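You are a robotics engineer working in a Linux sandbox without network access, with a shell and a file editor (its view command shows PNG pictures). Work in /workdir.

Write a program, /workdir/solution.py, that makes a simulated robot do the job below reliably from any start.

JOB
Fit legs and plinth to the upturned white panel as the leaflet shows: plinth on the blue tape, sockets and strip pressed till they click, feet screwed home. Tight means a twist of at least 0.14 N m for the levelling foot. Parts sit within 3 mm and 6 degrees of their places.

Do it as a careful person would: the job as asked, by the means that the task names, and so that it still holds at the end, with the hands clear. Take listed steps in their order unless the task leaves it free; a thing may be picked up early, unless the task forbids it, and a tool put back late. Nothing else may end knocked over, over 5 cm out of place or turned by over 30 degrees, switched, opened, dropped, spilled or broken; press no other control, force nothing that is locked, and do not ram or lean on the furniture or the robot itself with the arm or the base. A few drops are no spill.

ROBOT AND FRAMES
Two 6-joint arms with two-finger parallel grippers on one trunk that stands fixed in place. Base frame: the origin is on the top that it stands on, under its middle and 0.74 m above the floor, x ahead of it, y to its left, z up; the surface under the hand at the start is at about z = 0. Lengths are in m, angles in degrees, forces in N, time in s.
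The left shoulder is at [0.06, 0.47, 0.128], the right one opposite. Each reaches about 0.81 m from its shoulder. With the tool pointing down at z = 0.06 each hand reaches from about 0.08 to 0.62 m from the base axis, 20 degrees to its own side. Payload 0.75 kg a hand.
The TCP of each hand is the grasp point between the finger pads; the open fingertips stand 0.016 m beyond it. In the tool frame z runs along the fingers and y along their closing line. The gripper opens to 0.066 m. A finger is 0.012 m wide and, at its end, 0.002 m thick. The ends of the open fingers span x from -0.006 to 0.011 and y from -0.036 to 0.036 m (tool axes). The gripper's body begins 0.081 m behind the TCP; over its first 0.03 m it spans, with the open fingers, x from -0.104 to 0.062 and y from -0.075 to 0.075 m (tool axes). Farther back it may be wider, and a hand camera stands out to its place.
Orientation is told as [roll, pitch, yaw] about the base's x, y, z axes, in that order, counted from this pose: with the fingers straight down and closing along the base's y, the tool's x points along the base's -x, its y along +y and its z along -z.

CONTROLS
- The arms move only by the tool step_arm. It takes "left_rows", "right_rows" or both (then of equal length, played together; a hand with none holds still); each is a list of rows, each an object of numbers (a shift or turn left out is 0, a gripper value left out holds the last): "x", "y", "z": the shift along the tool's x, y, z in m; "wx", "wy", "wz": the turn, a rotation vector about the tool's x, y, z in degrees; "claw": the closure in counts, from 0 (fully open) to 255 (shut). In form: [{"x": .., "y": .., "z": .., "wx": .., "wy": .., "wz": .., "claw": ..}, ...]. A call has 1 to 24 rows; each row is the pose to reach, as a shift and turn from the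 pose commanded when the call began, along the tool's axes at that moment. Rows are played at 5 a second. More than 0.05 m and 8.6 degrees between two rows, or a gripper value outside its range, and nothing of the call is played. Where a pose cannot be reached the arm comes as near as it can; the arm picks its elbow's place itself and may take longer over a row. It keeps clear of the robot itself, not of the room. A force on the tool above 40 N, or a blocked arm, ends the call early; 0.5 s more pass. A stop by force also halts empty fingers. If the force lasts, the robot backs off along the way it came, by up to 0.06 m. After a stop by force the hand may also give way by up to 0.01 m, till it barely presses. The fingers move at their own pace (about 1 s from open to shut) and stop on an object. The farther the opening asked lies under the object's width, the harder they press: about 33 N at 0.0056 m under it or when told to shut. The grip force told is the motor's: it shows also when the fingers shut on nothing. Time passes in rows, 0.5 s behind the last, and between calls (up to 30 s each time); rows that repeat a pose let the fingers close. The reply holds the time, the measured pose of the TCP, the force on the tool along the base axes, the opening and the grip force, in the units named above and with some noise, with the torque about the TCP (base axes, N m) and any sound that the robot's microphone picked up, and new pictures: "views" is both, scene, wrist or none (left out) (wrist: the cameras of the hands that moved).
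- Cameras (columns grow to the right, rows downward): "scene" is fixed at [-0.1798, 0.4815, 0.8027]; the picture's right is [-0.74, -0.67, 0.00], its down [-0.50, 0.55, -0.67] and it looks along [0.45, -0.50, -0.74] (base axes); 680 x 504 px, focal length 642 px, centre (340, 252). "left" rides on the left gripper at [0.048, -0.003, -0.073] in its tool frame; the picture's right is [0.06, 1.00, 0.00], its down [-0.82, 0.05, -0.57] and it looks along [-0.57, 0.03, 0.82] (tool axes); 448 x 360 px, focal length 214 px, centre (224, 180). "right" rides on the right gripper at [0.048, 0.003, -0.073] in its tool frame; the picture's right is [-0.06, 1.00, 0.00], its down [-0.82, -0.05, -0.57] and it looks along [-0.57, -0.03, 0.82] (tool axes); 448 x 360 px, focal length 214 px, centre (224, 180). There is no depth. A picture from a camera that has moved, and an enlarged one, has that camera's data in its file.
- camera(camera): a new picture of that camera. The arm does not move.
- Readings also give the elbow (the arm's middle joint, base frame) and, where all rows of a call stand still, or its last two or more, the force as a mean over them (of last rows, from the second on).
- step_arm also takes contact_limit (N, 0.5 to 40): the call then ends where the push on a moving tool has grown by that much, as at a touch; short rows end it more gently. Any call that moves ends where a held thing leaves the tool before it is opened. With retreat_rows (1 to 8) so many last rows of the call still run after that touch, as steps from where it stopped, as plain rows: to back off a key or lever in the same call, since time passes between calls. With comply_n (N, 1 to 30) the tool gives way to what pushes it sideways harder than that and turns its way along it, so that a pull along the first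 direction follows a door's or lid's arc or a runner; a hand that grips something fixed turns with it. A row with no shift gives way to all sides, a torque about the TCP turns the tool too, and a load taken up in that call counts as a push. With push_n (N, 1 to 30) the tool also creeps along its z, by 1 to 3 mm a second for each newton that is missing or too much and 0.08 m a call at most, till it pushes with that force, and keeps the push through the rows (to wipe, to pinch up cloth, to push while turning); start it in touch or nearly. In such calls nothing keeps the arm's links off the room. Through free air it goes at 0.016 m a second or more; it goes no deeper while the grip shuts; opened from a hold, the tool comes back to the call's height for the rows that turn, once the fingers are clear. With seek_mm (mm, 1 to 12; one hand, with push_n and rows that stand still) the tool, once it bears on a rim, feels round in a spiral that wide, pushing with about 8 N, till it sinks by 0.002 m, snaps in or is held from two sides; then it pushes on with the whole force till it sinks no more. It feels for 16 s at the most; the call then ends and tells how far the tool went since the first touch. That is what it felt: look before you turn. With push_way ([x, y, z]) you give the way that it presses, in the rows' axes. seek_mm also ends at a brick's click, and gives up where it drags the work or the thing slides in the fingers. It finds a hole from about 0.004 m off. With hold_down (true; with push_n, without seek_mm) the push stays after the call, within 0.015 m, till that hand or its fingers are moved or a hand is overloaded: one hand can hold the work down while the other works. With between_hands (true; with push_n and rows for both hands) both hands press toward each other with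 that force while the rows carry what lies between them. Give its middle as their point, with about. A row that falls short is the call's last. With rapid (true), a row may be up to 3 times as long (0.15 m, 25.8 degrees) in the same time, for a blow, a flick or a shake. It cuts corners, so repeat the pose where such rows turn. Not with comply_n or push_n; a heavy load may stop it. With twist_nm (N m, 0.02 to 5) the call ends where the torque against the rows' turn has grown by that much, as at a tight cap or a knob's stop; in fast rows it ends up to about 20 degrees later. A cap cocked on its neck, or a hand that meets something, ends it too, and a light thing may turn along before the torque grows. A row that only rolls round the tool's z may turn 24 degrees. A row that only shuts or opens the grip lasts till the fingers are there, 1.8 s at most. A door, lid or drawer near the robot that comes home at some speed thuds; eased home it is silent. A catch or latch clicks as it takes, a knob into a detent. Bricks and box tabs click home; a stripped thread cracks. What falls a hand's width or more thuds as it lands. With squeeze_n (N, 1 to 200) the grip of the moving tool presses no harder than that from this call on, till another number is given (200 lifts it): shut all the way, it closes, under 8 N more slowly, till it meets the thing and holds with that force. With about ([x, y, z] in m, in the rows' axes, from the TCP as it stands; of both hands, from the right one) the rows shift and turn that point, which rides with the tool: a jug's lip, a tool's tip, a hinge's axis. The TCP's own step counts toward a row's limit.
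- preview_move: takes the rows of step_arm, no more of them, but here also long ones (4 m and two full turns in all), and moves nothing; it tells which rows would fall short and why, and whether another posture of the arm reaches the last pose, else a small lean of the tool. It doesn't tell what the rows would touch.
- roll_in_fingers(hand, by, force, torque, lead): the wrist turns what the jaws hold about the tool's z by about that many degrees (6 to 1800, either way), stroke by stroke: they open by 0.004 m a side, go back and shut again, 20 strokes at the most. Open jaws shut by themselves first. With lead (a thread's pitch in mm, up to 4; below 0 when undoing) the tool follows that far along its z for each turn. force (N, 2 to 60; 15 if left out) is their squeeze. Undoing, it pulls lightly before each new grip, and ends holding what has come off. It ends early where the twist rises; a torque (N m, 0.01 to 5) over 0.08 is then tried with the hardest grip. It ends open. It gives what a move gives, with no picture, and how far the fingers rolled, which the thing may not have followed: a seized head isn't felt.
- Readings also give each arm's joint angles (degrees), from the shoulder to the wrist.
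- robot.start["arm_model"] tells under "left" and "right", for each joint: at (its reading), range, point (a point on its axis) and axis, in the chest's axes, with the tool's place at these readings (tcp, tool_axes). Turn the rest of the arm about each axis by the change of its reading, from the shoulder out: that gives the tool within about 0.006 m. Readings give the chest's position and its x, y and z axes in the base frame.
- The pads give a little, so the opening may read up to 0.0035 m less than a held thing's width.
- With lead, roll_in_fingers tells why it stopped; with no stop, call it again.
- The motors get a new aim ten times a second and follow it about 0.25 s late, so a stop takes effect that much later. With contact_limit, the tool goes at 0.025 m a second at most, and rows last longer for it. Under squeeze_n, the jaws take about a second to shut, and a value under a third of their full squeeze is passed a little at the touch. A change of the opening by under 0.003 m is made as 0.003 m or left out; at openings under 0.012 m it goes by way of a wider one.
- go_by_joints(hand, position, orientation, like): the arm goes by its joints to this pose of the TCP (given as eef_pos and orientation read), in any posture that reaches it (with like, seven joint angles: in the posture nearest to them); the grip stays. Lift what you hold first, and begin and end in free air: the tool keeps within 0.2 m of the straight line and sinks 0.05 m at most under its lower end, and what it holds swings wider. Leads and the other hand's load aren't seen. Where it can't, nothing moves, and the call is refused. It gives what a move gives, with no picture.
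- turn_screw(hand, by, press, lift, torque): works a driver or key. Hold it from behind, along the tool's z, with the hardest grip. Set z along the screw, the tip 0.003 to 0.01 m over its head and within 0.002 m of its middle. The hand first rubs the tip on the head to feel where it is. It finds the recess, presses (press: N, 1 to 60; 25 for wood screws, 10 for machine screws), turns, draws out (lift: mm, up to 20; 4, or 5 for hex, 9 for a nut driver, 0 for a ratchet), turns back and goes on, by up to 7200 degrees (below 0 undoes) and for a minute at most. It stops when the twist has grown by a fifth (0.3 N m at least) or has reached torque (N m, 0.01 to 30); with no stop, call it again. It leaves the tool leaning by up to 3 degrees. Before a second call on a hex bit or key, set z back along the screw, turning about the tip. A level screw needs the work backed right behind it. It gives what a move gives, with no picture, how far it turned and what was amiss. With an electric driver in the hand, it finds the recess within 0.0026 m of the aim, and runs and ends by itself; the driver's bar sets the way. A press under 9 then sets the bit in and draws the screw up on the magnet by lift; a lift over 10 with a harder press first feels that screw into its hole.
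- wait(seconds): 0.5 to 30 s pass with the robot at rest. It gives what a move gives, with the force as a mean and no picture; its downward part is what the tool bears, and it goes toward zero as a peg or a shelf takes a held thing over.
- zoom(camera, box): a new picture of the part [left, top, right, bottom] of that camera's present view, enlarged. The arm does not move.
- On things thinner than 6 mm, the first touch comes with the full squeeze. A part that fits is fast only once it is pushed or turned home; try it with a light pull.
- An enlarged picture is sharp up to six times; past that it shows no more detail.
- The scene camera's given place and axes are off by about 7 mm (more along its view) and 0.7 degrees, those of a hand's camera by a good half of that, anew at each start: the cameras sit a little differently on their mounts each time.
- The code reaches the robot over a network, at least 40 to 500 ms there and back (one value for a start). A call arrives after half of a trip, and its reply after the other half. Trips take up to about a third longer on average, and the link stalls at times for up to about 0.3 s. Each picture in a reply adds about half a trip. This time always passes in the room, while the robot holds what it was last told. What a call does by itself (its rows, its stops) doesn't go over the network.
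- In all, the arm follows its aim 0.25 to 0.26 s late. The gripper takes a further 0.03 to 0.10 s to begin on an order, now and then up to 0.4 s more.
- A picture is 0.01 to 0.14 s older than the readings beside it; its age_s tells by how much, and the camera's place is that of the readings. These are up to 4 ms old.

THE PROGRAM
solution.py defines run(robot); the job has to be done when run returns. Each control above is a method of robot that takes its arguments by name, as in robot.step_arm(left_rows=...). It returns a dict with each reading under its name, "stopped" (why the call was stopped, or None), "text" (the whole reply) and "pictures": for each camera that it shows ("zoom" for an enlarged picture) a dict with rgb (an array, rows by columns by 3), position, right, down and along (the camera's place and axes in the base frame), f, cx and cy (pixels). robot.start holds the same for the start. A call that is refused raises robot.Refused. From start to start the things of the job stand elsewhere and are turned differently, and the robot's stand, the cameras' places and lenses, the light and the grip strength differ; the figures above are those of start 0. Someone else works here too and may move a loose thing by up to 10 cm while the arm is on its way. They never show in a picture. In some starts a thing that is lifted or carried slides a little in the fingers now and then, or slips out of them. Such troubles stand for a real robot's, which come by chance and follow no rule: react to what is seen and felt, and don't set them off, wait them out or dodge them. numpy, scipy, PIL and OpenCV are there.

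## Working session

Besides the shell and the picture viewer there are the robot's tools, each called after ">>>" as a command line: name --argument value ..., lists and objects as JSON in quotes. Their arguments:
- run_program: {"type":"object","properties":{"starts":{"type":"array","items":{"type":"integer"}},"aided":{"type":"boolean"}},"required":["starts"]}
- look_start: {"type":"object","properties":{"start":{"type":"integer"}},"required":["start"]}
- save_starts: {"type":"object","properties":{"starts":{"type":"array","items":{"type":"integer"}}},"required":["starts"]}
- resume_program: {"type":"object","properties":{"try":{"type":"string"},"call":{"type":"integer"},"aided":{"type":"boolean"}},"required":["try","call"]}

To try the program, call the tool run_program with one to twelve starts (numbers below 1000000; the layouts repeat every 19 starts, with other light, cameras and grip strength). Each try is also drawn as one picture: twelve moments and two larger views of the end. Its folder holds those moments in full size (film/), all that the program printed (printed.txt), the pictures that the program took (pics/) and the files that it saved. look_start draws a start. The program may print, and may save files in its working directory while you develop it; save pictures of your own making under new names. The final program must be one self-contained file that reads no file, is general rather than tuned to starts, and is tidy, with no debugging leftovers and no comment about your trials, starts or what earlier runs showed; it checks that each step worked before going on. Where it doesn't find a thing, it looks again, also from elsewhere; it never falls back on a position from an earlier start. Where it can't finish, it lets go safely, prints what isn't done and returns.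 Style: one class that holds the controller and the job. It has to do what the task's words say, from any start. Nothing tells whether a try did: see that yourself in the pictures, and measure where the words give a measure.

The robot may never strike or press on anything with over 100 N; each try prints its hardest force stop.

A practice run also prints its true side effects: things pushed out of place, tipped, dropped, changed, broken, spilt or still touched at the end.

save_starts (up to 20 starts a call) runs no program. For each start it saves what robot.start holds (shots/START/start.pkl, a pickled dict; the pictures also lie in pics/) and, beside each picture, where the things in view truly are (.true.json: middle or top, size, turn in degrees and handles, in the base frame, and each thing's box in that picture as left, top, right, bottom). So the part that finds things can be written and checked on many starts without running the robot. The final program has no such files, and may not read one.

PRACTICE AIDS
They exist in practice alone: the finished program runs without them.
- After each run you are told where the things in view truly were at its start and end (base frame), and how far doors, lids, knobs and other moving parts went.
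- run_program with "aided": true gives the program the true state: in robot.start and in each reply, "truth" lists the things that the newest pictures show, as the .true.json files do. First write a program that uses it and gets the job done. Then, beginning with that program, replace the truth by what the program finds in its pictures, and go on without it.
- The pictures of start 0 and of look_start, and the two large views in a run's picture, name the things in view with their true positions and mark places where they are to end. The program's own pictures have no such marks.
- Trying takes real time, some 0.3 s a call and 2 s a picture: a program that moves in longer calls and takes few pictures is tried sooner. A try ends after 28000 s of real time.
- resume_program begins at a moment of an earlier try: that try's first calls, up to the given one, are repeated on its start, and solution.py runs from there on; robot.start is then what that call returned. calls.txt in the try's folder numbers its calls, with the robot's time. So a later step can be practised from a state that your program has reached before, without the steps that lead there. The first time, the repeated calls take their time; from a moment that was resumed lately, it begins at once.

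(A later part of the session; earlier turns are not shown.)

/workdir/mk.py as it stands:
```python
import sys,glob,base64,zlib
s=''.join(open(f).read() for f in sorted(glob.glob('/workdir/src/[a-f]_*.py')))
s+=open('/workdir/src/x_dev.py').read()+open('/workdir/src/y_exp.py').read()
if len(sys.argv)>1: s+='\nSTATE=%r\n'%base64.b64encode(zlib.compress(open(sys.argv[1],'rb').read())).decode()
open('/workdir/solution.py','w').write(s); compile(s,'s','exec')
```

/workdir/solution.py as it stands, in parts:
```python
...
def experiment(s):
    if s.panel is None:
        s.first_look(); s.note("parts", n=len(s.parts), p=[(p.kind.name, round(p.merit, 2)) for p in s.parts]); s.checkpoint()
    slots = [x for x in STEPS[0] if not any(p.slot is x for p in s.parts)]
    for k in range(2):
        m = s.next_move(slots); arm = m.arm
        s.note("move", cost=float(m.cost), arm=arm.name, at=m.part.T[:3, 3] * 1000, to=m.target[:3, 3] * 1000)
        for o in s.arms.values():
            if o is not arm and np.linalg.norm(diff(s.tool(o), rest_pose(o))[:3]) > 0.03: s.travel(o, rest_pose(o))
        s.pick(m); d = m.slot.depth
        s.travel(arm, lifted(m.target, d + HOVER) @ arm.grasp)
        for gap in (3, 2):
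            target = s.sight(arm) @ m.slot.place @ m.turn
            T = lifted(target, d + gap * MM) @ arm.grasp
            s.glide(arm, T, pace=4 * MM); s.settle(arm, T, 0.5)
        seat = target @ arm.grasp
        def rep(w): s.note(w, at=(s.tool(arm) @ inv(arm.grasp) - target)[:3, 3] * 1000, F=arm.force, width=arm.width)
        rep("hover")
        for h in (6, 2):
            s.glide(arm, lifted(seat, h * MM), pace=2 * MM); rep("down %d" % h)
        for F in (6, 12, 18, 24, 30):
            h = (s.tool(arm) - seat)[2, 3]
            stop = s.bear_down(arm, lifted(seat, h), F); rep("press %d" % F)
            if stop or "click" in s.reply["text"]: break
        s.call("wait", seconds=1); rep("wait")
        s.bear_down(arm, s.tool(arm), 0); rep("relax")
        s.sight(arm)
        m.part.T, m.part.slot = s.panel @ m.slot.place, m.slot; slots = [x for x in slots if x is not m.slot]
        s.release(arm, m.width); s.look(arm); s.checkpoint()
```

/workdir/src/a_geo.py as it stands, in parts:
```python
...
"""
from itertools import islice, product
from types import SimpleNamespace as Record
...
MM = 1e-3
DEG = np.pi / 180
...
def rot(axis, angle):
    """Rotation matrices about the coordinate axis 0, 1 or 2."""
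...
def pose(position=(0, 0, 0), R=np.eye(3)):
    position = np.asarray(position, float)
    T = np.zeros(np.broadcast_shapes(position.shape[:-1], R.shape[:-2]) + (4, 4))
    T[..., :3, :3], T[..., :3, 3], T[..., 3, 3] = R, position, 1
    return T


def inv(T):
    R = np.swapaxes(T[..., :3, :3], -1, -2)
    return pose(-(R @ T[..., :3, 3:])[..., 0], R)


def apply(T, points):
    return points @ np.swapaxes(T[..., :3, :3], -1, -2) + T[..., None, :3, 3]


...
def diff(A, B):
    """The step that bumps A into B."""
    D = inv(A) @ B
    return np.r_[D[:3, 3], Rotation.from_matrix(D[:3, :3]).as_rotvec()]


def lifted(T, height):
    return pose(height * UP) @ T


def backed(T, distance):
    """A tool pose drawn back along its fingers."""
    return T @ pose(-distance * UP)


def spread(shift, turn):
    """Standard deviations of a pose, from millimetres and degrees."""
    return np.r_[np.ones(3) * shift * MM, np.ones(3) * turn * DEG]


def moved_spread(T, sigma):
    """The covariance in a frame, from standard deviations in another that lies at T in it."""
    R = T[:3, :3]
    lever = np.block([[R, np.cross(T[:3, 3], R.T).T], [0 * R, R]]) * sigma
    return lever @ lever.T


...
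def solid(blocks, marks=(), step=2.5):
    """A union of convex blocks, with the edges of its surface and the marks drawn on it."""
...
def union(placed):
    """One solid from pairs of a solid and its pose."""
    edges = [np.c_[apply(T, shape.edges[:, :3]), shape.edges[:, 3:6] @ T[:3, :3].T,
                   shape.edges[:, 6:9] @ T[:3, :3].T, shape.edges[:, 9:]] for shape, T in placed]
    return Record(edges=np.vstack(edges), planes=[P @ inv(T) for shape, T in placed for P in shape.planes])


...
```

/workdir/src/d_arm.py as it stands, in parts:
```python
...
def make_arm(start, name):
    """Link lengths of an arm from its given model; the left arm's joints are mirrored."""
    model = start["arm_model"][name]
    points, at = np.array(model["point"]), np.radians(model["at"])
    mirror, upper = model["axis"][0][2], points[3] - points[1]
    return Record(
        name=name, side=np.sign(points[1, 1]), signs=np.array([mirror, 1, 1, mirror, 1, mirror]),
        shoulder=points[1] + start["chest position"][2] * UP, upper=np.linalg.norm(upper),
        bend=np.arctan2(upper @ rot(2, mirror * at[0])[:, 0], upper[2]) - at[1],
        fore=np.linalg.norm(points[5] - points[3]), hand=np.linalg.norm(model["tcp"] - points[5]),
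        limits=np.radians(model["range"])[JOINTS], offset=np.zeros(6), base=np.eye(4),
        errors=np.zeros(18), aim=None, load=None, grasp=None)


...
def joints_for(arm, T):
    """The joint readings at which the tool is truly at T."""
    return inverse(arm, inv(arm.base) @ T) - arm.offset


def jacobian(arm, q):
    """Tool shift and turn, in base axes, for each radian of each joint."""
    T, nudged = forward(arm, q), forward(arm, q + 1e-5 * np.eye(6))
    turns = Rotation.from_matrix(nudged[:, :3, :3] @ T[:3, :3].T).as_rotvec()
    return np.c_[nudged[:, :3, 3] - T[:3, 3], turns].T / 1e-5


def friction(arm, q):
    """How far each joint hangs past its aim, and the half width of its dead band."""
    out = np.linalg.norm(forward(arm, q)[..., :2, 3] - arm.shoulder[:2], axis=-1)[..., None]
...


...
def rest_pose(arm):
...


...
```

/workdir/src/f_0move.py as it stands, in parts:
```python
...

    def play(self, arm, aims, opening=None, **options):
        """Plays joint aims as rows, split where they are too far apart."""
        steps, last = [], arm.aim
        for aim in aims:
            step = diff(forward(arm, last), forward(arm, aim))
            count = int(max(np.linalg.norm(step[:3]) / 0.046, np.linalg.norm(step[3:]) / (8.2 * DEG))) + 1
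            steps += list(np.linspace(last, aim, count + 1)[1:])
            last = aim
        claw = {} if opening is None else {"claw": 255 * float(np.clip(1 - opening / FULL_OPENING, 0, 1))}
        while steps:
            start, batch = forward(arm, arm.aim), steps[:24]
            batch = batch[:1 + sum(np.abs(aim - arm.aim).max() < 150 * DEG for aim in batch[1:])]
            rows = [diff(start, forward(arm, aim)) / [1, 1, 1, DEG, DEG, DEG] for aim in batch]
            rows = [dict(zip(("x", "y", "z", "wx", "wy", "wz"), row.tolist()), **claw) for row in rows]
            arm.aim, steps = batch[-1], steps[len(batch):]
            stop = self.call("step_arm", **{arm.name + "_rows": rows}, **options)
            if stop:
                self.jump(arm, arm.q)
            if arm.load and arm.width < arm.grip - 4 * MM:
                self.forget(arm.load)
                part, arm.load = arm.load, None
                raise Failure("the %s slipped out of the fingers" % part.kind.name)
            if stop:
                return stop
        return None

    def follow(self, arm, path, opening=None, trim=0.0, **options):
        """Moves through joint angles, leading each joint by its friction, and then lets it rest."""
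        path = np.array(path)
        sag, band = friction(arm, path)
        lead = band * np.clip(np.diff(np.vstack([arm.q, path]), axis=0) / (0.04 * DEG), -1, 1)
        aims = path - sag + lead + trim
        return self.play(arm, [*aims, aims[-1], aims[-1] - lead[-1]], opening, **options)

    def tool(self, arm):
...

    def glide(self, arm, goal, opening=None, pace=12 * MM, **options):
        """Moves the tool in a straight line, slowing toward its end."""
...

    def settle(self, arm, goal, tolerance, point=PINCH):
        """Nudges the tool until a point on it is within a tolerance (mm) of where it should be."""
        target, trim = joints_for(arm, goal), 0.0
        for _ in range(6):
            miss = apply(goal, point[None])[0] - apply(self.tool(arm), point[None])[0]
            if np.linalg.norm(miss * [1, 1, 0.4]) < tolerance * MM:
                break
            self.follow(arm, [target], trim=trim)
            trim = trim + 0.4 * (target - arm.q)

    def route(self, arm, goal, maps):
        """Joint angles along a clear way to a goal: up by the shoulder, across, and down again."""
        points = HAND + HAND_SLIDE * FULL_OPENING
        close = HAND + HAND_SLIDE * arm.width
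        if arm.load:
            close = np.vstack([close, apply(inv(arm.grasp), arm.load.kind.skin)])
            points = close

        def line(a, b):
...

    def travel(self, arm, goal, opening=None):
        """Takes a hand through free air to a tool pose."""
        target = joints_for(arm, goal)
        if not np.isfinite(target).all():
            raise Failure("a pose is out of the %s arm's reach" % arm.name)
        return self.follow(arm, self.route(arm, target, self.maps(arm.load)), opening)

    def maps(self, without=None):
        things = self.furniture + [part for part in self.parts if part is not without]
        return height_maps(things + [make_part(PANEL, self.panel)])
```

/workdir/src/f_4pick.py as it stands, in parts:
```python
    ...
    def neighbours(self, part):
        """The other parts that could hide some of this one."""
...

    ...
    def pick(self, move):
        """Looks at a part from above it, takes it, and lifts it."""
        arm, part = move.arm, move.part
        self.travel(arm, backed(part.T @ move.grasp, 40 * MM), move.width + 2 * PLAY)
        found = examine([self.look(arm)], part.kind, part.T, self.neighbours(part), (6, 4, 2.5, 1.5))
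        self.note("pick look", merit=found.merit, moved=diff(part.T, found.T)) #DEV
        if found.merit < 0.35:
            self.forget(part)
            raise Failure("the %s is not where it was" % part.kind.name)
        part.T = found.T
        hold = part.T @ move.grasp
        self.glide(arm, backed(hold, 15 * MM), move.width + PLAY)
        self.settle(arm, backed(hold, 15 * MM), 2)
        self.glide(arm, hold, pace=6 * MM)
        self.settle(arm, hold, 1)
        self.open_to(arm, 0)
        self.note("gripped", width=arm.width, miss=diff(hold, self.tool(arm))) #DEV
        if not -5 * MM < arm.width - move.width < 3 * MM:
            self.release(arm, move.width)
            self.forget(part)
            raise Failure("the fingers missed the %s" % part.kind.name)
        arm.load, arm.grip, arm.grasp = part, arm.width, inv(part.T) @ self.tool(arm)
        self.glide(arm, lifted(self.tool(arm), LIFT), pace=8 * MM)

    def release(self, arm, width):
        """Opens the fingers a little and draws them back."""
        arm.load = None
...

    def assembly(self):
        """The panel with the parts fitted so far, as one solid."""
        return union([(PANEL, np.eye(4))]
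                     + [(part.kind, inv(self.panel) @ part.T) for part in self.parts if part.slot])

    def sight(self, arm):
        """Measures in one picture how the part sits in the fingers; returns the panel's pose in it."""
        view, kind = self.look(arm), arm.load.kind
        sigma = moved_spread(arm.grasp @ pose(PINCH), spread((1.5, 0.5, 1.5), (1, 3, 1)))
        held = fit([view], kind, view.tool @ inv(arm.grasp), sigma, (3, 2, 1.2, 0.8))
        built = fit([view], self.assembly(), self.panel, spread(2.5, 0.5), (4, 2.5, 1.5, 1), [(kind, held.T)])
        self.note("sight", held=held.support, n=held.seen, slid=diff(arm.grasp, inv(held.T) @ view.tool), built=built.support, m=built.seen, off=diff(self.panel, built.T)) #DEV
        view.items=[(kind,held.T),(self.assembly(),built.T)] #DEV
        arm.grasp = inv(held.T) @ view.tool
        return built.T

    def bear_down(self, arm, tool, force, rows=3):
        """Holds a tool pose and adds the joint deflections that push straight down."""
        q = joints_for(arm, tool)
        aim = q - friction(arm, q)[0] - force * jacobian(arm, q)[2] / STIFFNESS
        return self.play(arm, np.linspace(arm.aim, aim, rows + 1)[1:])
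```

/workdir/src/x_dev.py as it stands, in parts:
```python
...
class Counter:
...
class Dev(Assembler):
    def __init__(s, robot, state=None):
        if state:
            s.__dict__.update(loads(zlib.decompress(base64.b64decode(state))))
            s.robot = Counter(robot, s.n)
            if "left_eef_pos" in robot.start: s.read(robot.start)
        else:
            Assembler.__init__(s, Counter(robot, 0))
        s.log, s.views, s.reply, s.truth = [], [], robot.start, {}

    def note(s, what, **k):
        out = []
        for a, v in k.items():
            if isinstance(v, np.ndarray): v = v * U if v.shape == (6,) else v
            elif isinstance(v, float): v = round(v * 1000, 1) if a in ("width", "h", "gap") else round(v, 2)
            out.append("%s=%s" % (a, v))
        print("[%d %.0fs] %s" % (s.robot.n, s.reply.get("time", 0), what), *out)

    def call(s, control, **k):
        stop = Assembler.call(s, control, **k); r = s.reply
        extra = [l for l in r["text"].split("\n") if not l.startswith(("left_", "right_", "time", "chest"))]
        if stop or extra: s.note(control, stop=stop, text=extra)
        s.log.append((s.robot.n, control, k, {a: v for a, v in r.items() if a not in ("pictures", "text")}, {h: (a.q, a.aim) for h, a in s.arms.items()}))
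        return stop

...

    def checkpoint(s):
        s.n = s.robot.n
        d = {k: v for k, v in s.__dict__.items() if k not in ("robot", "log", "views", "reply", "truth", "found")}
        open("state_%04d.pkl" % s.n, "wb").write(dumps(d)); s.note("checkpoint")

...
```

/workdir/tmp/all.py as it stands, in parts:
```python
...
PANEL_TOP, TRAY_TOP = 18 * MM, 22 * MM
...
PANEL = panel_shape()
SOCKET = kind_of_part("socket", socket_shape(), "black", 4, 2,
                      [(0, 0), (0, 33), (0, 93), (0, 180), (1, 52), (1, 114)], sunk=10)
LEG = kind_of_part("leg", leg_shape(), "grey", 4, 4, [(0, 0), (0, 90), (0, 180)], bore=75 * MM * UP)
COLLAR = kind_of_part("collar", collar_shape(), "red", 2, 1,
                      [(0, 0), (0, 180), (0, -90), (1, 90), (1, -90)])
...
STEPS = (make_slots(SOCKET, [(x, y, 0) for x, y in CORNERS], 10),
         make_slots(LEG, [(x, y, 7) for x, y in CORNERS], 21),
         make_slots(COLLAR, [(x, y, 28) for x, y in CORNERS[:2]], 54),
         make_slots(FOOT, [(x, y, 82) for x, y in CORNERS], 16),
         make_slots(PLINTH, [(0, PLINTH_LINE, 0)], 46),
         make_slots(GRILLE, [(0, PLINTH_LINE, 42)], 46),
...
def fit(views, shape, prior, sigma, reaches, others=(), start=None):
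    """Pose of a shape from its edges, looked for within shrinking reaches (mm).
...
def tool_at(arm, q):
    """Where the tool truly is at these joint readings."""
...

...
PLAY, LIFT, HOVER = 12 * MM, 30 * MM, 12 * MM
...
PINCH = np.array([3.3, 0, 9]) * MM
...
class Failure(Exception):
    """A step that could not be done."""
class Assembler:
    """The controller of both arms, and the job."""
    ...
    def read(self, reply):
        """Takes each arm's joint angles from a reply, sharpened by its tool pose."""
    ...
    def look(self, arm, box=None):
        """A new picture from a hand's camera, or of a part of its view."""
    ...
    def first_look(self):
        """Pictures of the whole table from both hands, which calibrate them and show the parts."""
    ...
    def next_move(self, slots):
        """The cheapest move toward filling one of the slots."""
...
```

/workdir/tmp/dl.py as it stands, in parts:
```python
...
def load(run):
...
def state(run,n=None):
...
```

```bash
cd /workdir && python3 - <<'E'
def sub(f,a,b):
    s=open(f).read(); assert a in s,(f,a); open(f,'w').write(s.replace(a,b))
s=open('src/f_0move.py').read()
i,j=s.index('    def settle('),s.index('    def route(')
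s=s[:i]+'''    def align(self, arm, goal, point, tolerance, reach=0.02, sinking=False):
        """Nudges the tool till a point on it, and things within reach of that, are on their goal.

        Every joint that moves scatters a little while the others stick, so as few as possible move.
        If sinking, the shoulder's turn that follows is reckoned in. Returns the miss that is left.
        """
        weights = np.array([1, 1, 1 if sinking else 0.5, 0.04, 0.04, reach])
        free = [1] if sinking else []
        choices = [list(joints) for n in range(1, 5)
                   for joints in combinations(sorted(set(range(6)) - set(free)), n)]
        for attempt in range(9):
            now = self.tool(arm) @ pose(point)
            error = weights * np.kron(np.eye(2), now[:3, :3]).dot(diff(now, goal @ pose(point)))
            J = jacobian(arm, arm.q + arm.offset)
            J[:3] += np.cross(J[3:].T, now[:3, :3] @ point).T
            J *= weights[:, None]

            def outcome(joints):
                turns = np.linalg.lstsq(J[:, joints + free], error, rcond=None)[0]
                left = ((error - J[:, joints + free] @ turns) ** 2).sum()
                return left + ((J[:, joints] * 0.05 * DEG) ** 2).sum(), joints, turns[:len(joints)]

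            miss = np.sqrt(outcome([])[0])
            if miss < tolerance * MM * (1 + 0.1 * attempt) or attempt == 8:
                return miss
            _, joints, turns = min(map(outcome, choices), key=lambda result: result[0])
            self.nudge(arm, joints, turns)

    def nudge(self, arm, joints, turns):
        """Turns some joints a little, and learns from that how far they must be led."""
        start, (sag, band), way = arm.q, friction(arm, arm.q), (turns > 0).astype(int)
        rest = start - sag
        rest[joints] += turns
        push = rest.copy()
        push[joints] += np.sign(turns) * (band[joints] + arm.lead[way, joints])
        self.play(arm, [push, push, rest])
        gone = (arm.q - start)[joints] * np.sign(turns)
        self.note("nudge", j=joints, t=np.round(turns / DEG * 100), gone=np.round((arm.q - start) / DEG * 100)) #DEV
        arm.lead[way, joints] += np.clip(0.4 * (np.abs(turns) - gone), -0.1 * DEG, 0.1 * DEG)
        arm.lead[way, joints] += 0.04 * DEG * (gone < 0.03 * DEG)

    def sink(self, arm, distance):
        """Lowers the tool by the shoulder alone, on an arc from which it cannot stray."""
        start, (sag, band), shoulder = arm.q, friction(arm, arm.q), np.eye(6)[1]
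        turn = -distance / jacobian(arm, start)[2, 1]
        aims = [start - sag + shoulder * (np.sign(turn) * band + share * turn)
                for share in np.r_[np.linspace(0, 1, 2 + int(min(abs(distance) / (2 * MM), 5))), 1]]
        return self.play(arm, aims + [start - sag + shoulder * turn])

'''+s[j:]
i,j=s.index('    def travel('),s.index('    def maps(')
s=s[:i]+'''    def travel(self, arm, goal, opening=None, above=0.0):
        """Takes a hand through free air to a tool pose, or as far above it as the shoulder lifts it."""
        target = joints_for(arm, goal)
        if not np.isfinite(target).all():
            raise Failure("a pose is out of the %s arm's reach" % arm.name)
        target[1] += above / jacobian(arm, target)[2, 1]
        return self.follow(arm, self.route(arm, target, self.maps(arm.load)), opening)

'''+s[j:]
s=s.replace("opening=None, trim=0.0, **options","opening=None, **options").replace("path - sag + lead + trim","path - sag + lead")
open('src/f_0move.py','w').write(s)
sub('src/a_geo.py','import islice, product','import combinations, islice, product')
sub('src/d_arm.py','errors=np.zeros(18), aim=None','errors=np.zeros(18), lead=np.zeros((2, 6)), aim=None')
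sub('src/f_4pick.py','''        self.settle(arm, backed(hold, 15 * MM), 2)
''','''        self.align(arm, backed(hold, 15 * MM), PINCH, 2.5)
''')
sub('src/f_4pick.py','self.settle(arm, hold, 1)','self.align(arm, hold, PINCH, 1)')
s=open('src/f_4pick.py').read()
i,j=s.index('    def assembly('),s.index('    def bear_down(')
s=s[:i]+'''    def assembly(self):
        """The panel with the sockets fitted so far, as one solid."""
        return union([(PANEL, np.eye(4))] + [(SOCKET, part.slot.place) for part in self.parts
                                             if part.slot and part.kind is SOCKET])

    def shift_panel(self, T):
        """Takes over where the panel lies on the table, with everything on it."""
        flat = pose((T[0, 3], T[1, 3], PANEL_TOP), rot(2, np.arctan2(T[1, 0], T[0, 0])))
        for part in self.parts:
            if part.slot:
                part.T = flat @ inv(self.panel) @ part.T
        self.panel = flat

    def sight(self, arm, sigma, reaches):
        """Measures in one picture how the part sits in the fingers, and where the panel is."""
        view, part = self.look(arm), arm.load
        slack = moved_spread(arm.grasp @ pose(PINCH), spread((1.5, 0.5, 1.5), (1, 3, 1)))
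        held = fit([view], part.kind, view.tool @ inv(arm.grasp), slack, (3, 2, 1.2, 0.8))
        others = [(other.kind, other.T) for other in self.parts if other.slot and other.kind is not SOCKET]
        built = fit([view], self.assembly(), self.panel, sigma, reaches, others + [(part.kind, held.T)])
        self.note("sight", held=held.support, n=held.seen, slid=diff(arm.grasp, inv(held.T) @ view.tool), built=built.support, m=built.seen, off=diff(self.panel, built.T)) #DEV
        view.items=[(part.kind,held.T),(self.assembly(),built.T)]+others #DEV
        arm.grasp, part.T = inv(held.T) @ view.tool, held.T
        return view, built.T

'''+s[j:]
open('src/f_4pick.py','w').write(s)
s=open('src/x_dev.py').read()
i,j=s.index('    def settle('),s.index('    def checkpoint(')
s=s[:i]+'''    def align(s, arm, goal, point, tol, *a, **k):
        n = s.robot.n
        miss = Assembler.align(s, arm, goal, point, tol, *a, **k)
        if tol < 1: s.note("align", miss=float(miss * 1000), nudges=s.robot.n - n)
        return miss

'''+s[j:]
s=s.replace('("left_", "right_", "time", "chest"))]','("left_", "right_", "time", "chest", "left joints", "right joints"))]')
s=s.replace('''        print("[%d %.0fs] %s" % (s.robot.n, s.reply.get("time", 0), what), *out)''','''        with open("notes.txt", "a") as f: print("[%d %.0fs] %s" % (s.robot.n, s.reply.get("time", 0), what), *out, file=f)''')
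s=s.replace('''            s.robot = Counter(robot, s.n)
''','''            s.robot = Counter(robot, s.n)
            for a in s.arms.values(): a.__dict__.setdefault("lead", np.zeros((2, 6)))
''')
open('src/x_dev.py','w').write(s)
E
cat > src/y_exp.py <<'E'


def experiment(s):
    if s.panel is None:
        s.first_look(); s.note("parts", n=len(s.parts), p=" ".join("%s %.2f" % (p.kind.name, p.merit) for p in s.parts)); s.checkpoint()
    for step in STEPS[:3]:
      for tries in range(8):
        slots = [x for x in step if not any(p.slot is x for p in s.parts)]
        if not slots: break
        m = s.next_move(slots); arm = m.arm; kind = m.part.kind
        s.note("MOVE " + kind.name, cost=float(m.cost), arm=arm.name, at=m.part.T[:3, 3] * 1000, to=m.target[:3, 3] * 1000, stop=m.slot is None)
        for o in s.arms.values():
            if o is not arm and np.linalg.norm(diff(s.tool(o), rest_pose(o))[:3]) > 0.03: s.travel(o, rest_pose(o))
        s.pick(m)
        def rep(w): s.note(w, at=(s.tool(arm) @ inv(arm.grasp) - target)[:3, 3] * 1000, F=arm.force, width=arm.width)
        if m.slot is None:
            target = m.target
            s.travel(arm, lifted(target, HOVER) @ arm.grasp); s.sight(arm, spread(0.7, 0.15), (2, 1))
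            s.glide(arm, lifted(target, 3 * MM) @ arm.grasp); s.align(arm, lifted(target, 3 * MM) @ arm.grasp, PINCH, 1.5); s.sink(arm, 4 * MM); rep("set")
            m.part.T = target; s.release(arm, m.width); s.checkpoint(); continue
        d = m.slot.depth
        s.travel(arm, lifted(m.target, d + HOVER) @ arm.grasp, above=0.05)
        view, panel = s.sight(arm, spread((3, 3, 0.5), (0.1, 0.1, 1)), (6, 4, 2.5, 1.5, 1)); s.shift_panel(panel)
        target = s.panel @ m.slot.place @ m.turn
        def host(view):
            if kind is not COLLAR: return
            leg = min((p for p in s.parts if p.slot and p.kind is LEG), key=lambda p: np.linalg.norm(p.T[:3, 3] - target[:3, 3]))
            f = fit([view], LEG, leg.T, spread(0.5, 1), (3, 2, 1.2, 0.8), s.neighbours(leg)); view.items.append((LEG, f.T))
            s.note("leg", sup=f.support, n=f.seen, d=diff(leg.T, f.T), top=(apply(f.T, LEG.bore[None]) - apply(leg.T, LEG.bore[None])) * 1000)
        host(view)
        s.glide(arm, lifted(target, d + 4 * MM) @ arm.grasp, pace=8 * MM)
        for attempt in range(4):
            view, panel = s.sight(arm, spread(0.7, 0.15), (2, 1.5, 1)); host(view)
            target = panel @ m.slot.place @ m.turn
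            s.align(arm, lifted(target, d) @ arm.grasp, inv(arm.grasp)[:3, 3], 0.35, kind.radius, True); rep("hover")
            h = (s.tool(arm) @ inv(arm.grasp) - target)[2, 3]
            s.sink(arm, h - d + 5 * MM); rep("sunk")
            h = (s.tool(arm) @ inv(arm.grasp) - target)[2, 3]
            if h < d - 2.5 * MM: break
            s.sink(arm, -4 * MM)
        else: return
        seat = target @ arm.grasp
        s.glide(arm, lifted(seat, -2.5 * MM), pace=4 * MM); rep("down")
        for F in {SOCKET: (14, 19, 24, 28, 32), LEG: (10, 16)}.get(kind, ()):
            stop = s.bear_down(arm, s.tool(arm), F); rep("press %d" % F)
            if stop or "snap" in s.reply["text"] or arm.force[2] > 33: break
        s.bear_down(arm, s.tool(arm), 0); rep("relax")
        m.part.T, m.part.slot = s.panel @ m.slot.place, m.slot
        s.release(arm, m.width); s.checkpoint()
E
python3 mk.py
```

```text
(no output)
```

>>> run_program --starts '[1,2,18]' --aided true

```text
start 1: the program ran to its end; ended at 154 s after 108 calls; force stops 0; side effects: leg socket2 is still touched; picture: runs/015_start1/film.png
truly, at the start (base frame, m): slim unit floor panel middle [0.309, -0.052, 0.009], turned -177.0 degrees; square leg middle [0.303, 0.183, 0.06], turned -91.0 degrees; square leg middle [0.302, -0.243, 0.06], turned -92.0 degrees; square leg middle [0.304, 0.267, 0.06], turned -91.0 degrees; square leg middle [0.298, -0.327, 0.06], turned -92.0 degrees; red plinth collar middle [0.445, -0.249, 0.031], turned -92.0 degrees; red plinth collar middle [0.442, -0.333, 0.031], turned -92.0 degrees; notched green plinth middle [0.329, -0.418, 0.066], turned -2.0 degrees; vent grille middle [0.448, 0.223, 0.045], turned -91.0 degrees; leg socket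 middle [0.192, 0.126, 0.018], turned 155.0 degrees; levelling foot middle [0.375, 0.129, 0.014], turned 160.0 degrees; leg socket middle [0.167, -0.244, 0.018], turned -110.0 degrees; levelling foot middle [0.372, -0.246, 0.021], turned -92.0 degrees; leg socket middle [0.234, 0.268, 0.031], turned -91.0 degrees; levelling foot middle [0.374, 0.266, 0.021], turned -91.0 degrees; leg socket middle [0.228, -0.324, 0.031], turned -92.0 degrees
truly, at the end (base frame, m): slim unit floor panel middle [0.309, -0.052, 0.009], turned -177.0 degrees; square leg middle [0.303, 0.183, 0.06], turned -91.0 degrees; square leg middle [0.302, -0.243, 0.06], turned -92.0 degrees; square leg middle [0.304, 0.267, 0.06], turned -91.0 degrees; square leg middle [0.298, -0.327, 0.06], turned -92.0 degrees; red plinth collar middle [0.445, -0.249, 0.031], turned -92.0 degrees; red plinth collar middle [0.442, -0.333, 0.031], turned -92.0 degrees; notched green plinth middle [0.329, -0.418, 0.066], turned -2.0 degrees; vent grille middle [0.448, 0.223, 0.045], turned -91.0 degrees; leg socket middle [0.192, 0.126, 0.018], turned 155.0 degrees; levelling foot middle [0.375, 0.129, 0.014], turned 160.0 degrees; leg socket middle [0.167, -0.244, 0.018], turned -110.0 degrees; levelling foot middle [0.372, -0.246, 0.021], turned -92.0 degrees; leg socket middle [0.215, 0.013, 0.038], turned -177.0 degrees; levelling foot middle [0.374, 0.266, 0.021], turned -91.0 degrees; leg socket middle [0.228, -0.324, 0.031], turned -92.0 degrees

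start 2: the program ran to its end; ended at 143 s after 102 calls; force stops 0; side effects: leg socket0 is still touched; picture: runs/015_start2/film.png
truly, at the start (base frame, m): slim unit floor panel middle [0.358, 0.01, 0.009], turned 90.0 degrees; square leg middle [0.3, 0.229, 0.06], turned -89.0 degrees; square leg middle [0.307, -0.181, 0.06], turned -89.0 degrees; square leg middle [0.298, 0.313, 0.06], turned -89.0 degrees; square leg middle [0.308, -0.265, 0.06], turned -89.0 degrees; red plinth collar middle [0.451, -0.18, 0.031], turned -89.0 degrees; red plinth collar middle [0.452, -0.264, 0.031], turned -89.0 degrees; notched green plinth middle [0.344, -0.355, 0.066], turned 1.0 degrees; vent grille middle [0.444, 0.274, 0.045], turned -89.0 degrees; leg socket middle [0.23, 0.227, 0.031], turned -89.0 degrees; levelling foot middle [0.37, 0.23, 0.021], turned -89.0 degrees; leg socket middle [0.237, -0.182, 0.031], turned -89.0 degrees; levelling foot middle [0.377, -0.181, 0.021], turned -89.0 degrees; leg socket middle [0.228, 0.311, 0.031], turned -89.0 degrees; levelling foot middle [0.368, 0.314, 0.021], turned -89.0 degrees; leg socket middle [0.238, -0.266, 0.031], turned -89.0 degrees
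truly, at the end (base frame, m): slim unit floor panel middle [0.358, 0.01, 0.009], turned 90.0 degrees; square leg middle [0.3, 0.229, 0.06], turned -89.0 degrees; square leg middle [0.307, -0.181, 0.06], turned -89.0 degrees; square leg middle [0.298, 0.313, 0.06], turned -89.0 degrees; square leg middle [0.308, -0.265, 0.06], turned -89.0 degrees; red plinth collar middle [0.451, -0.18, 0.031], turned -89.0 degrees; red plinth collar middle [0.452, -0.264, 0.031], turned -89.0 degrees; notched green plinth middle [0.344, -0.355, 0.066], turned 1.0 degrees; vent grille middle [0.444, 0.274, 0.045], turned -89.0 degrees; leg socket middle [0.428, 0.1, 0.028], turned -90.0 degrees; levelling foot middle [0.37, 0.23, 0.021], turned -89.0 degrees; leg socket middle [0.237, -0.182, 0.031], turned -89.0 degrees; levelling foot middle [0.377, -0.181, 0.021], turned -89.0 degrees; leg socket middle [0.228, 0.311, 0.031], turned -89.0 degrees; levelling foot middle [0.368, 0.314, 0.021], turned -89.0 degrees; leg socket middle [0.238, -0.266, 0.031], turned -89.0 degrees
Traceback (most recent call last):
  File "solution.py", line 1341, in run
    experiment(s)
    ~~~~~~~~~~^^^
  File "solution.py", line 1388, in experiment
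    for F in {SOCKET: (14, 19, 24, 28, 32), LEG: (10, 16)}.get(kind, ()):
             ^^^^^^^^^^^^^^^^^^^^^^^^^^^^^^^^^^^^^^^^^^^^^
TypeError: unhashable type: 'types.SimpleNamespace'

start 18: the program ran to its end; ended at 175 s after 122 calls; force stops 0; side effects: leg socket2 is still touched; picture: runs/015_start18/film.png
truly, at the start (base frame, m): slim unit floor panel middle [0.348, -0.021, 0.009], turned -90.0 degrees; square leg middle [0.315, 0.172, 0.06], turned -90.0 degrees; square leg middle [0.315, -0.232, 0.06], turned -90.0 degrees; square leg middle [0.315, 0.256, 0.06], turned -90.0 degrees; square leg middle [0.315, -0.316, 0.06], turned -90.0 degrees; red plinth collar middle [0.458, -0.232, 0.031], turned -90.0 degrees; red plinth collar middle [0.458, -0.316, 0.031], turned -90.0 degrees; notched green plinth middle [0.35, -0.406, 0.066], turned 0.0 degrees; vent grille middle [0.46, 0.214, 0.045], turned -90.0 degrees; leg socket middle [0.245, 0.172, 0.031], turned -90.0 degrees; levelling foot middle [0.385, 0.172, 0.021], turned -90.0 degrees; leg socket middle [0.173, -0.269, 0.018], turned 124.0 degrees; levelling foot middle [0.385, -0.232, 0.021], turned -90.0 degrees; leg socket middle [0.245, 0.256, 0.031], turned -90.0 degrees; levelling foot middle [0.385, 0.256, 0.021], turned -90.0 degrees; leg socket middle [0.167, -0.327, 0.019], turned -137.0 degrees
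truly, at the end (base frame, m): slim unit floor panel middle [0.347, -0.021, 0.009], turned -90.0 degrees; square leg middle [0.315, 0.172, 0.06], turned -90.0 degrees; square leg middle [0.315, -0.232, 0.06], turned -90.0 degrees; square leg middle [0.315, -0.316, 0.06], turned -90.0 degrees; red plinth collar middle [0.458, -0.232, 0.031], turned -90.0 degrees; red plinth collar middle [0.458, -0.316, 0.031], turned -90.0 degrees; notched green plinth middle [0.35, -0.406, 0.066], turned 0.0 degrees; vent grille middle [0.46, 0.214, 0.045], turned -90.0 degrees; leg socket middle [0.245, 0.172, 0.031], turned -90.0 degrees; levelling foot middle [0.385, 0.172, 0.021], turned -90.0 degrees; leg socket middle [0.173, -0.269, 0.018], turned 124.0 degrees; levelling foot middle [0.385, -0.232, 0.021], turned -90.0 degrees; leg socket middle [0.416, 0.07, 0.038], turned -90.0 degrees; levelling foot middle [0.385, 0.256, 0.021], turned -90.0 degrees; leg socket middle [0.167, -0.327, 0.019], turned -137.0 degrees; levelling foot middle [0.385, -0.316, 0.021], turned -90.0 degrees
```

```bash
cd /workdir && for k in 1 2 18; do echo == $k; cut -c1-260 runs/015_start$k/notes.txt | grep -v checkpoint; done
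```

```text
== 1
[82 92s] parts n=17 p=plinth 0.85 strip 0.76 grille 0.88 collar 0.90 collar 0.86 leg 0.76 leg 0.76 leg 0.73 leg 0.71 socket 0.79 socket 0.77 socket 0.66 socket 0.61 foot 0.87 foot 0.86 foot 0.86 foot 0.60
[82 92s] MOVE socket cost=0.03 arm=left at=[232.2 270.8  21.2] to=[215.1  16.1  18. ] stop=False
[84 116s] pick look merit=0.83 moved=[ 0.4 -0.5 -0.  -1.1  0.4 -0.6]
[87 122s] gripped width=34.7 miss=[-0.4  0.4  0.  -0.2 -0.1 -0.1]
[90 129s] sight held=0.66 n=196 slid=[ 0.2 -0.1 -0.   0.1  0.8  0.2] built=0.97 m=125 off=[ 0.  -0.2 -0.2 -0.   0.   0. ]
[92 132s] sight held=0.71 n=195 slid=[ 0.  -0.  -0.1  0.  -0.2  0. ] built=0.99 m=81 off=[ 0.1  0.1 -0.2 -0.   0.  -0. ]
[93 134s] nudge j=[3, 4, 5] t=[-17. -51.  22.] gone=[-1000.   1000.  -2000.  -1088.6 -3781.5   -57.3]
[94 135s] nudge j=[4, 5] t=[18. 25.] gone=[-1000.  -2000.   4000.    286.5   458.4  1604.3]
[94 135s] align miss=0.27 nudges=2
[94 135s] hover at=[ 0.3 -1.  13.8] F=[ 0.6  0.  -1.2] width=34.7
[95 137s] sunk at=[-0.  -0.1  7.9] F=[-0.3 -0.7 -0.1] width=34.7
[97 139s] sight held=0.7 n=194 slid=[-0.1  0.   0.   0.1  0.1  0. ] built=0.99 m=75 off=[ 0.2  0.4 -0.1 -0.   0.  -0. ]
[98 140s] nudge j=[3, 4] t=[-11.   9.] gone=[   -0.      0.  -6000.  -1547.    114.6   -57.3]
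[99 142s] nudge j=[3, 4] t=[17. 14.] gone=[   -0.  -2000.   2000.   1890.8  2807.5  -916.7]
[100 143s] nudge j=[3, 4, 5] t=[-16. -37.  20.] gone=[ 1000.   1000.   4000.   -859.4 -2463.7  2234.5]
[100 143s] align miss=0.2 nudges=3
[100 143s] hover at=[0.1 0.1 9.6] F=[ 0.5 -2.5 -0.6] width=34.7
[101 144s] sunk at=[-0.1  0.2  7.8] F=[-0.5  0.  -0.9] width=34.7
[103 146s] sight held=0.68 n=193 slid=[-0.  0. -0.  0.  0.  0.] built=0.99 m=76 off=[ 0.1  0.3 -0.2 -0.   0.  -0. ]
[103 146s] align miss=0.29 nudges=0
[103 146s] hover at=[ 0.3 -0.1 10.7] F=[ 1.4 -6.4 -0.2] width=34.7
[104 148s] sunk at=[-0.1  0.5  8.2] F=[-0.8 -0.6  0.3] width=34.7
[106 150s] sight held=0.68 n=193 slid=[-0. -0.  0. -0.  0.  0.] built=0.99 m=76 off=[ 0.2  0.  -0.4 -0.   0.  -0. ]
[106 150s] align miss=0.24 nudges=0
[106 150s] hover at=[ 0.2 -0.1 11.2] F=[ 1.9 -6.1  0.4] width=34.7
[107 152s] sunk at=[ 0.1 -0.   8.1] F=[ 0.1  0.6 -0.1] width=34.7
== 2
[82 90s] parts n=17 p=plinth 0.85 strip 0.41 grille 0.79 collar 0.85 collar 0.84 leg 0.71 leg 0.69 leg 0.69 leg 0.64 socket 0.76 socket 0.71 socket 0.64 socket 0.49 foot 0.88 foot 0.87 foot 0.80 foot 0.70
[82 90s] MOVE socket cost=0.05 arm=left at=[229.7 228.7  22.1] to=[428.4 103.   18. ] stop=False
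[84 114s] pick look merit=0.75 moved=[-0.2 -0.7 -0.1 -2.   0.4 -0.8]
[87 119s] gripped width=34.9 miss=[ 0.3  0.2 -0.4  0.1 -0.   0.2]
[90 126s] sight held=0.61 n=193 slid=[-0.   0.1  0.2  0.6  1.3  0.3] built=0.93 m=83 off=[-0.2 -0.4 -0.  -0.  -0.   0.1]
[92 129s] sight held=0.59 n=193 slid=[-0.1  0.1 -0.   0.2  0.2  0.1] built=1.0 m=10 off=[ 0.1 -0.   0.1 -0.  -0.  -0. ]
[93 130s] nudge j=[3, 4] t=[ 34. -25.] gone=[ 1000.      0.     -0.   2750.2 -1948.1    57.3]
[94 131s] nudge j=[3, 4] t=[-15.   9.] gone=[-2000.     -0.  -1000.   -916.7   630.3     0. ]
[95 132s] nudge j=[3] t=[6.] gone=[ 1000.   1000.  -6000.    229.2   229.2     0. ]
[95 132s] align miss=0.34 nudges=3
[95 132s] hover at=[ 0.6 -0.6 14.3] F=[-0.5 -0.7 -1.7] width=34.9
[96 135s] sunk at=[-0.7  0.1  9.3] F=[-6.3  5.9 -1.1] width=34.9
[98 136s] sight held=0.58 n=192 slid=[-0.  -0.   0.4 -0.1  0.   0.1] built=0.99 m=17 off=[ 0. -0.  0. -0. -0. -0.]
[99 138s] nudge j=[3, 4, 5] t=[  8. -10.  20.] gone=[   -0.  -1000.  -1000.    114.6 -1604.3  1432.4]
[100 139s] nudge j=[3, 4, 5] t=[ 7. 19. -6.] gone=[   -0.  -2000.   2000.    458.4   630.3   -57.3]
[100 139s] align miss=0.4 nudges=2
[100 139s] hover at=[ 0.2 -0.3 10.5] F=[-1.2  0.9 -1.1] width=34.9
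[101 141s] sunk at=[0.1 1.1 4.3] F=[0.5 0.1 0.5] width=34.9
[102 142s] down at=[0.  0.5 1.1] F=[-0.9  1.   4.7] width=34.9
== 18
[82 96s] parts n=17 p=plinth 0.81 strip 0.83 grille 0.90 collar 0.87 collar 0.85 leg 0.71 leg 0.69 leg 0.68 leg 0.65 socket 0.79 socket 0.78 socket 0.72 socket 0.61 foot 0.87 foot 0.85 foot 0.79 foot 0.71
[82 96s] MOVE socket cost=0.05 arm=left at=[242.7 259.   21.8] to=[417.1  73.2  18. ] stop=False
[84 120s] pick look merit=0.79 moved=[ 0.4 -0.6 -1.1 -0.  -0.  -0.3]
[87 125s] gripped width=34.8 miss=[-0.3  0.1 -0.6  0.  -0.2  0.2]
[90 131s] sight held=0.63 n=196 slid=[-0.5  0.   1.1  0.   2.  -0.2] built=0.97 m=76 off=[-0.3 -0.2 -0.2 -0.   0.   0. ]
[92 135s] sight held=0.68 n=195 slid=[-0.5  0.1 -0.   0.3  1.2  0.1] built=1.0 m=11 off=[ 0.  0. -0. -0. -0. -0.]
[93 136s] nudge j=[0, 3, 4, 5] t=[  54. -116.  -20.   76.] gone=[51000.     -0.  -3000.  -6073.4  -687.5  3838.8]
[93 136s] align miss=0.32 nudges=1
[93 136s] hover at=[ 0.7 -0.6 16. ] F=[-5.7  5.  -3. ] width=34.8
[94 138s] sunk at=[-0.2  0.5  9.1] F=[ 0.3  0.9 -0.9] width=34.8
[96 140s] sight held=0.7 n=194 slid=[-0.   0.   0.   0.1  0.   0. ] built=1.0 m=18 off=[-0.   0.1  0.1  0.   0.  -0. ]
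[97 142s] nudge j=[3, 4, 5] t=[-13. -10.   6.] gone=[-2000.   1000.   4000.   -229.2 -2177.2     0. ]
[98 143s] nudge j=[4] t=[24.] gone=[   0.    -0.  1000.    -0.   687.5   -0. ]
[99 144s] nudge j=[4] t=[12.] gone=[-1000.  -3000.   2000.    171.9   286.5   -57.3]
[99 144s] align miss=0.35 nudges=3
[99 144s] hover at=[ 0.3 -0.1 10.8] F=[-2.   1.  -1.3] width=34.8
[100 146s] sunk at=[1.  0.5 7.8] F=[ 6.  -6.8  4.1] width=34.8
[102 148s] sight held=0.7 n=195 slid=[ 0.  -0.  -0.1  0.  -0.   0. ] built=1.0 m=18 off=[-0.   0.1  0.1  0.   0.  -0. ]
[103 149s] nudge j=[3, 4, 5] t=[-46.  28.  13.] gone=[    0.  -1000.  19000.  -2979.4  1031.3   229.2]
[104 151s] nudge j=[3, 4, 5] t=[ 5. -9. 10.] gone=[-1000.  -1000.  11000.   1718.9 -1088.6  1317.8]
[105 152s] nudge j=[3, 5] t=[-24. -14.] gone=[ 1000.  -1000.   4000.   -171.9  -401.1    57.3]
[106 153s] nudge j=[3, 5] t=[-23. -13.] gone=[ 9000.  -1000.  10000.  -1203.2 -2062.6  -458.4]
[107 154s] nudge j=[2, 3, 4, 5] t=[-99. -22. 126.   5.] gone=[  1000.   -6000.  -94000.   -2578.3   8938.1   1260.5]
[108 156s] nudge j=[3, 4, 5] t=[ 23. -36. -16.] gone=[    0.   3000.  -5000.   1375.1  -802.1 -2062.6]
[109 157s] nudge j=[4, 5] t=[-17.  20.] gone=[    0.  -6000.   3000.   -458.4 -1145.9  2349.1]
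[109 157s] align miss=0.3 nudges=7
[109 157s] hover at=[ 0.3 -0.6 13.7] F=[-3.3  4.4 -1.3] width=34.8
[110 159s] sunk at=[-1.1  0.6  8.8] F=[-3.2  2.3 -0.9] width=34.8
[112 161s] sight held=0.69 n=195 slid=[-0.   0.   0.1  0.1  0.   0. ] built=0.99 m=19 off=[ 0.   0.1  0.1  0.   0.  -0. ]
[113 163s] nudge j=[3, 4, 5] t=[  9. -37. -19.] gone=[ 3000.  -6000.  21000.   1203.2 -4641.  -1317.8]
[114 164s] nudge j=[3, 4, 5] t=[-18.  23.   8.] gone=[14000.      0.   7000.  -1317.8   401.1   744.8]
[115 165s] nudge j=[3, 4, 5] t=[-28.  10.  14.] gone=[13000.  -2000.  -4000.  -1718.9  1088.6  2177.2]
[116 166s] nudge j=[0, 3, 4, 5] t=[-37.  58.  -7. -58.] gone=[-22000.       0.   -1000.    2864.8   -229.2  -1661.6]
[117 168s] nudge j=[3, 5] t=[-26.  -8.] gone=[ 5000.  -1000.  -7000.  -1260.5   114.6  -630.3]
[118 169s] nudge j=[3, 5] t=[-15.  11.] gone=[-1000.  -1000.  -9000.  -1661.6  1948.1     0. ]
[119 170s] nudge j=[3, 4, 5] t=[ 16. -22.   8.] gone=[     0.   -3000.  -32000.       0.     114.6    -57.3]
[120 171s] nudge j=[3, 4, 5] t=[16.  7.  9.] gone=[-1000.  -3000.   5000.   1260.5   974.   1317.8]
[120 171s] align miss=0.72 nudges=8
[120 171s] hover at=[-0.1  0.4 11.3] F=[ 1.7 -1.4  0.7] width=34.8
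[121 174s] sunk at=[-0.5  0.7  8.9] F=[ 3.4 -4.3  5.3] width=34.8
```

```bash
cd /workdir && export OMP_NUM_THREADS=1 OPENBLAS_NUM_THREADS=1; cat > tmp/j.py <<'E'
exec(open('tmp/dl.py').read())
np.set_printoptions(precision=2)
run,h,n0,n1=sys.argv[1],sys.argv[2],int(sys.argv[3]),int(sys.argv[4])
log,views=load(run); A=state(run); a=A.arms[h]; q0=None
for n,c,kw,r,st in log:
    if n0<=n<=n1:
        q,aim=st[h]
        if q0 is None: q0=q; print(np.degrees(q0),np.degrees(friction(a,q0)[1]))
        print(n,len(kw.get(h+'_rows',[])),'dq',np.degrees(q-q0),'q-aim-sag',np.degrees(q-aim-friction(a,q)[0]),(tool_at(a,q)-tool_at(a,q0))[:3,3]*1000,r[h+'_contact_force']); q0=q
E
python3 tmp/j.py 015_start1 left 91 108;python3 tmp/j.py 015_start2 left 91 108; python3 tmp/j.py 015_start18 left 91 102
```

```text
[-70.85  30.02  78.96  -1.8   71.14  13.22] [0.18 1.13 0.4  0.2  0.33 0.1 ]
91 13 dq [0. 0. 0. 0. 0. 0.] q-aim-sag [ 0.06 -0.09  0.21 -0.    0.01 -0.05] [0. 0. 0.] [-0.4, 3.8, -1.7]
93 3 dq [-0.01  0.01 -0.02 -0.19 -0.66 -0.01] q-aim-sag [-0.01  0.01 -0.02 -0.02 -0.15 -0.23] [ 0.1  -2.48 -0.04] [0.7, -0.5, -1.4]
94 3 dq [-0.01 -0.02  0.04  0.05  0.08  0.28] q-aim-sag [-0.01 -0.02  0.04  0.05 -0.1   0.03] [-0.09  0.45 -0.  ] [0.6, 0.0, -1.2]
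95 8 dq [-0.01  0.7   0.    0.01 -0.1  -0.  ] q-aim-sag [-0.01 -0.33  0.    0.01 -0.1  -0.  ] [-0.19  0.54 -5.96] [-0.3, -0.7, -0.1]
96 6 dq [-0.05 -0.2  -0.01  0.18  0.02 -0.21] q-aim-sag [-0.05  0.27 -0.01  0.18  0.02 -0.21] [ 0.23 -0.19  1.79] [-1.4, 1.7, -2.0]
98 3 dq [-0.    0.   -0.06 -0.27  0.02 -0.01] q-aim-sag [-0.    0.   -0.06 -0.16 -0.07 -0.01] [-0.79 -0.53  0.27] [-0.5, 0.0, -0.8]
99 3 dq [-0.   -0.02  0.02  0.33  0.49 -0.16] q-aim-sag [-0.   -0.01  0.02  0.16  0.35 -0.16] [0.44 2.03 0.07] [0.6, -0.2, -0.7]
100 3 dq [ 0.01  0.01  0.04 -0.15 -0.43  0.39] q-aim-sag [ 0.01  0.01  0.04  0.01 -0.06  0.18] [ 0.05 -1.32 -0.33] [0.5, -2.5, -0.6]
101 6 dq [-0.02  0.22  0.01  0.01 -0.07 -0.01] q-aim-sag [-0.02 -0.33  0.01  0.01 -0.07 -0.01] [-0.18  0.03 -1.9 ] [-0.5, 0.0, -0.9]
102 6 dq [ 0.04 -0.34 -0.01  0.03  0.08  0.01] q-aim-sag [ 0.04  0.13 -0.01  0.03  0.08  0.01] [ 0.48 -0.06  2.89] [1.4, -6.4, -0.2]
104 6 dq [-0.02  0.27  0.03 -0.02 -0.   -0.11] q-aim-sag [-0.02 -0.39  0.03 -0.02 -0.   -0.11] [-0.38  0.43 -2.45] [-0.8, -0.6, 0.3]
105 6 dq [ 0.02 -0.34  0.03  0.    0.02 -0.14] q-aim-sag [ 0.02  0.13  0.03  0.    0.02 -0.14] [ 0.23 -0.17  2.77] [1.9, -6.1, 0.4]
107 7 dq [-0.01  0.34  0.04 -0.01 -0.2  -0.05] q-aim-sag [-0.01 -0.39  0.04 -0.01 -0.2  -0.05] [-0.13 -0.05 -3.13] [0.1, 0.6, -0.1]
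108 6 dq [-0.04 -0.18 -0.03  0.08 -0.02 -0.03] q-aim-sag [-0.04  0.29 -0.03  0.08 -0.02 -0.03] [ 0.07 -0.48  1.7 ] [-0.5, 0.2, -2.5]
[-44.24  37.88  65.38  -2.59  76.59 -46.84] [0.18 1.18 0.4  0.2  0.33 0.1 ]
91 13 dq [0. 0. 0. 0. 0. 0.] q-aim-sag [-0.07 -0.06  0.06 -0.18 -0.01 -0.05] [0. 0. 0.] [-1.7, 1.4, -1.1]
93 3 dq [ 0.01  0.   -0.    0.48 -0.34  0.01] q-aim-sag [ 0.01 -0.   -0.    0.14 -0.09  0.01] [ 2.02  0.37 -0.05] [1.0, -1.4, 0.4]
94 3 dq [-0.02 -0.   -0.01 -0.16  0.11  0.  ] q-aim-sag [-0.02  0.   -0.01 -0.01  0.02  0.  ] [-0.75 -0.31  0.08] [-1.8, 0.3, -0.8]
95 3 dq [ 0.01  0.01 -0.06  0.04  0.04  0.  ] q-aim-sag [ 0.01  0.01 -0.06 -0.02  0.04  0.  ] [0.26 0.1  0.2 ] [-0.5, -0.7, -1.7]
96 8 dq [ 0.03  0.56 -0.03 -0.15  0.16 -0.02] q-aim-sag [ 0.03 -0.45 -0.03 -0.15  0.16 -0.02] [-1.01  0.59 -4.97] [-6.3, 5.9, -1.1]
97 6 dq [-0.   -0.01 -0.06  0.    0.02 -0.  ] q-aim-sag [-0.    0.43 -0.06  0.    0.02 -0.  ] [ 0.17 -0.17  0.42] [1.4, -2.1, -0.2]
99 3 dq [-0.   -0.01 -0.01  0.02 -0.28  0.25] q-aim-sag [-0.   -0.02 -0.01 -0.06 -0.18  0.05] [ 0.77 -0.71  0.17] [-1.7, 1.8, -1.4]
100 3 dq [-0.   -0.02  0.02  0.08  0.11 -0.01] q-aim-sag [-0.   -0.02  0.02  0.01 -0.08  0.05] [-0.15  0.47  0.11] [-1.2, 0.9, -1.1]
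101 6 dq [ 0.1   0.7  -0.04 -0.01 -0.01 -0.09] q-aim-sag [ 0.1   0.1  -0.04 -0.01 -0.01 -0.09] [ 0.11  1.16 -6.19] [0.5, 0.1, 0.5]
102 5 dq [ 0.09 -0.65  1.8  -0.37 -2.19  0.27] q-aim-sag [ 0.04 -0.51  0.19 -0.    0.07 -0.06] [-0.36 -0.15 -3.17] [-0.9, 1.0, 4.7]
[-46.73  41.69  58.    -4.6   80.18 -46.82] [0.18 1.21 0.4  0.2  0.33 0.1 ]
91 14 dq [0. 0. 0. 0. 0. 0.] q-aim-sag [-0.09 -0.13 -0.11  0.06  0.15 -0.03] [0. 0. 0.] [2.7, -2.9, 0.8]
93 3 dq [ 0.51 -0.   -0.03 -1.06 -0.12  0.67] q-aim-sag [-0.03 -0.   -0.03  0.1   0.08 -0.08] [1.24 0.28 0.31] [-5.7, 5.0, -3.0]
94 9 dq [ 0.    0.82 -0.14 -0.01  0.16  0.01] q-aim-sag [ 0.   -0.35 -0.14 -0.01  0.16  0.01] [-0.65  0.73 -6.94] [0.3, 0.9, -0.9]
95 6 dq [ 0.01 -0.21  0.01  0.09  0.01 -0.01] q-aim-sag [ 0.01  0.21  0.01  0.09  0.01 -0.01] [0.42 0.15 1.9 ] [-0.9, 0.4, -1.2]
97 3 dq [-0.02  0.01  0.04 -0.04 -0.38  0.  ] q-aim-sag [-0.02  0.01  0.04  0.09 -0.28 -0.06] [ 0.55 -1.05 -0.31] [3.4, -3.6, 0.1]
98 3 dq [ 0.   -0.    0.01 -0.    0.12 -0.  ] q-aim-sag [ 0.   -0.    0.01 -0.   -0.13 -0.  ] [-0.3   0.31 -0.  ] [-0.7, 0.2, -0.6]
99 3 dq [-0.01 -0.03  0.02  0.03  0.05 -0.01] q-aim-sag [-0.01 -0.03  0.02  0.03 -0.07 -0.01] [-0.17  0.18  0.17] [-2.0, 1.0, -1.3]
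100 6 dq [ 0.07  0.33 -0.02  0.07 -0.14  0.04] q-aim-sag [ 0.07 -0.29 -0.02  0.07 -0.14  0.04] [ 0.74  0.51 -3.03] [6.0, -6.8, 4.1]
101 6 dq [ 0.01 -0.28  0.12  0.16 -0.19 -0.01] q-aim-sag [ 0.01  0.14  0.12  0.16 -0.19 -0.01] [0.8  0.06 2.01] [3.0, -3.1, -0.6]
```

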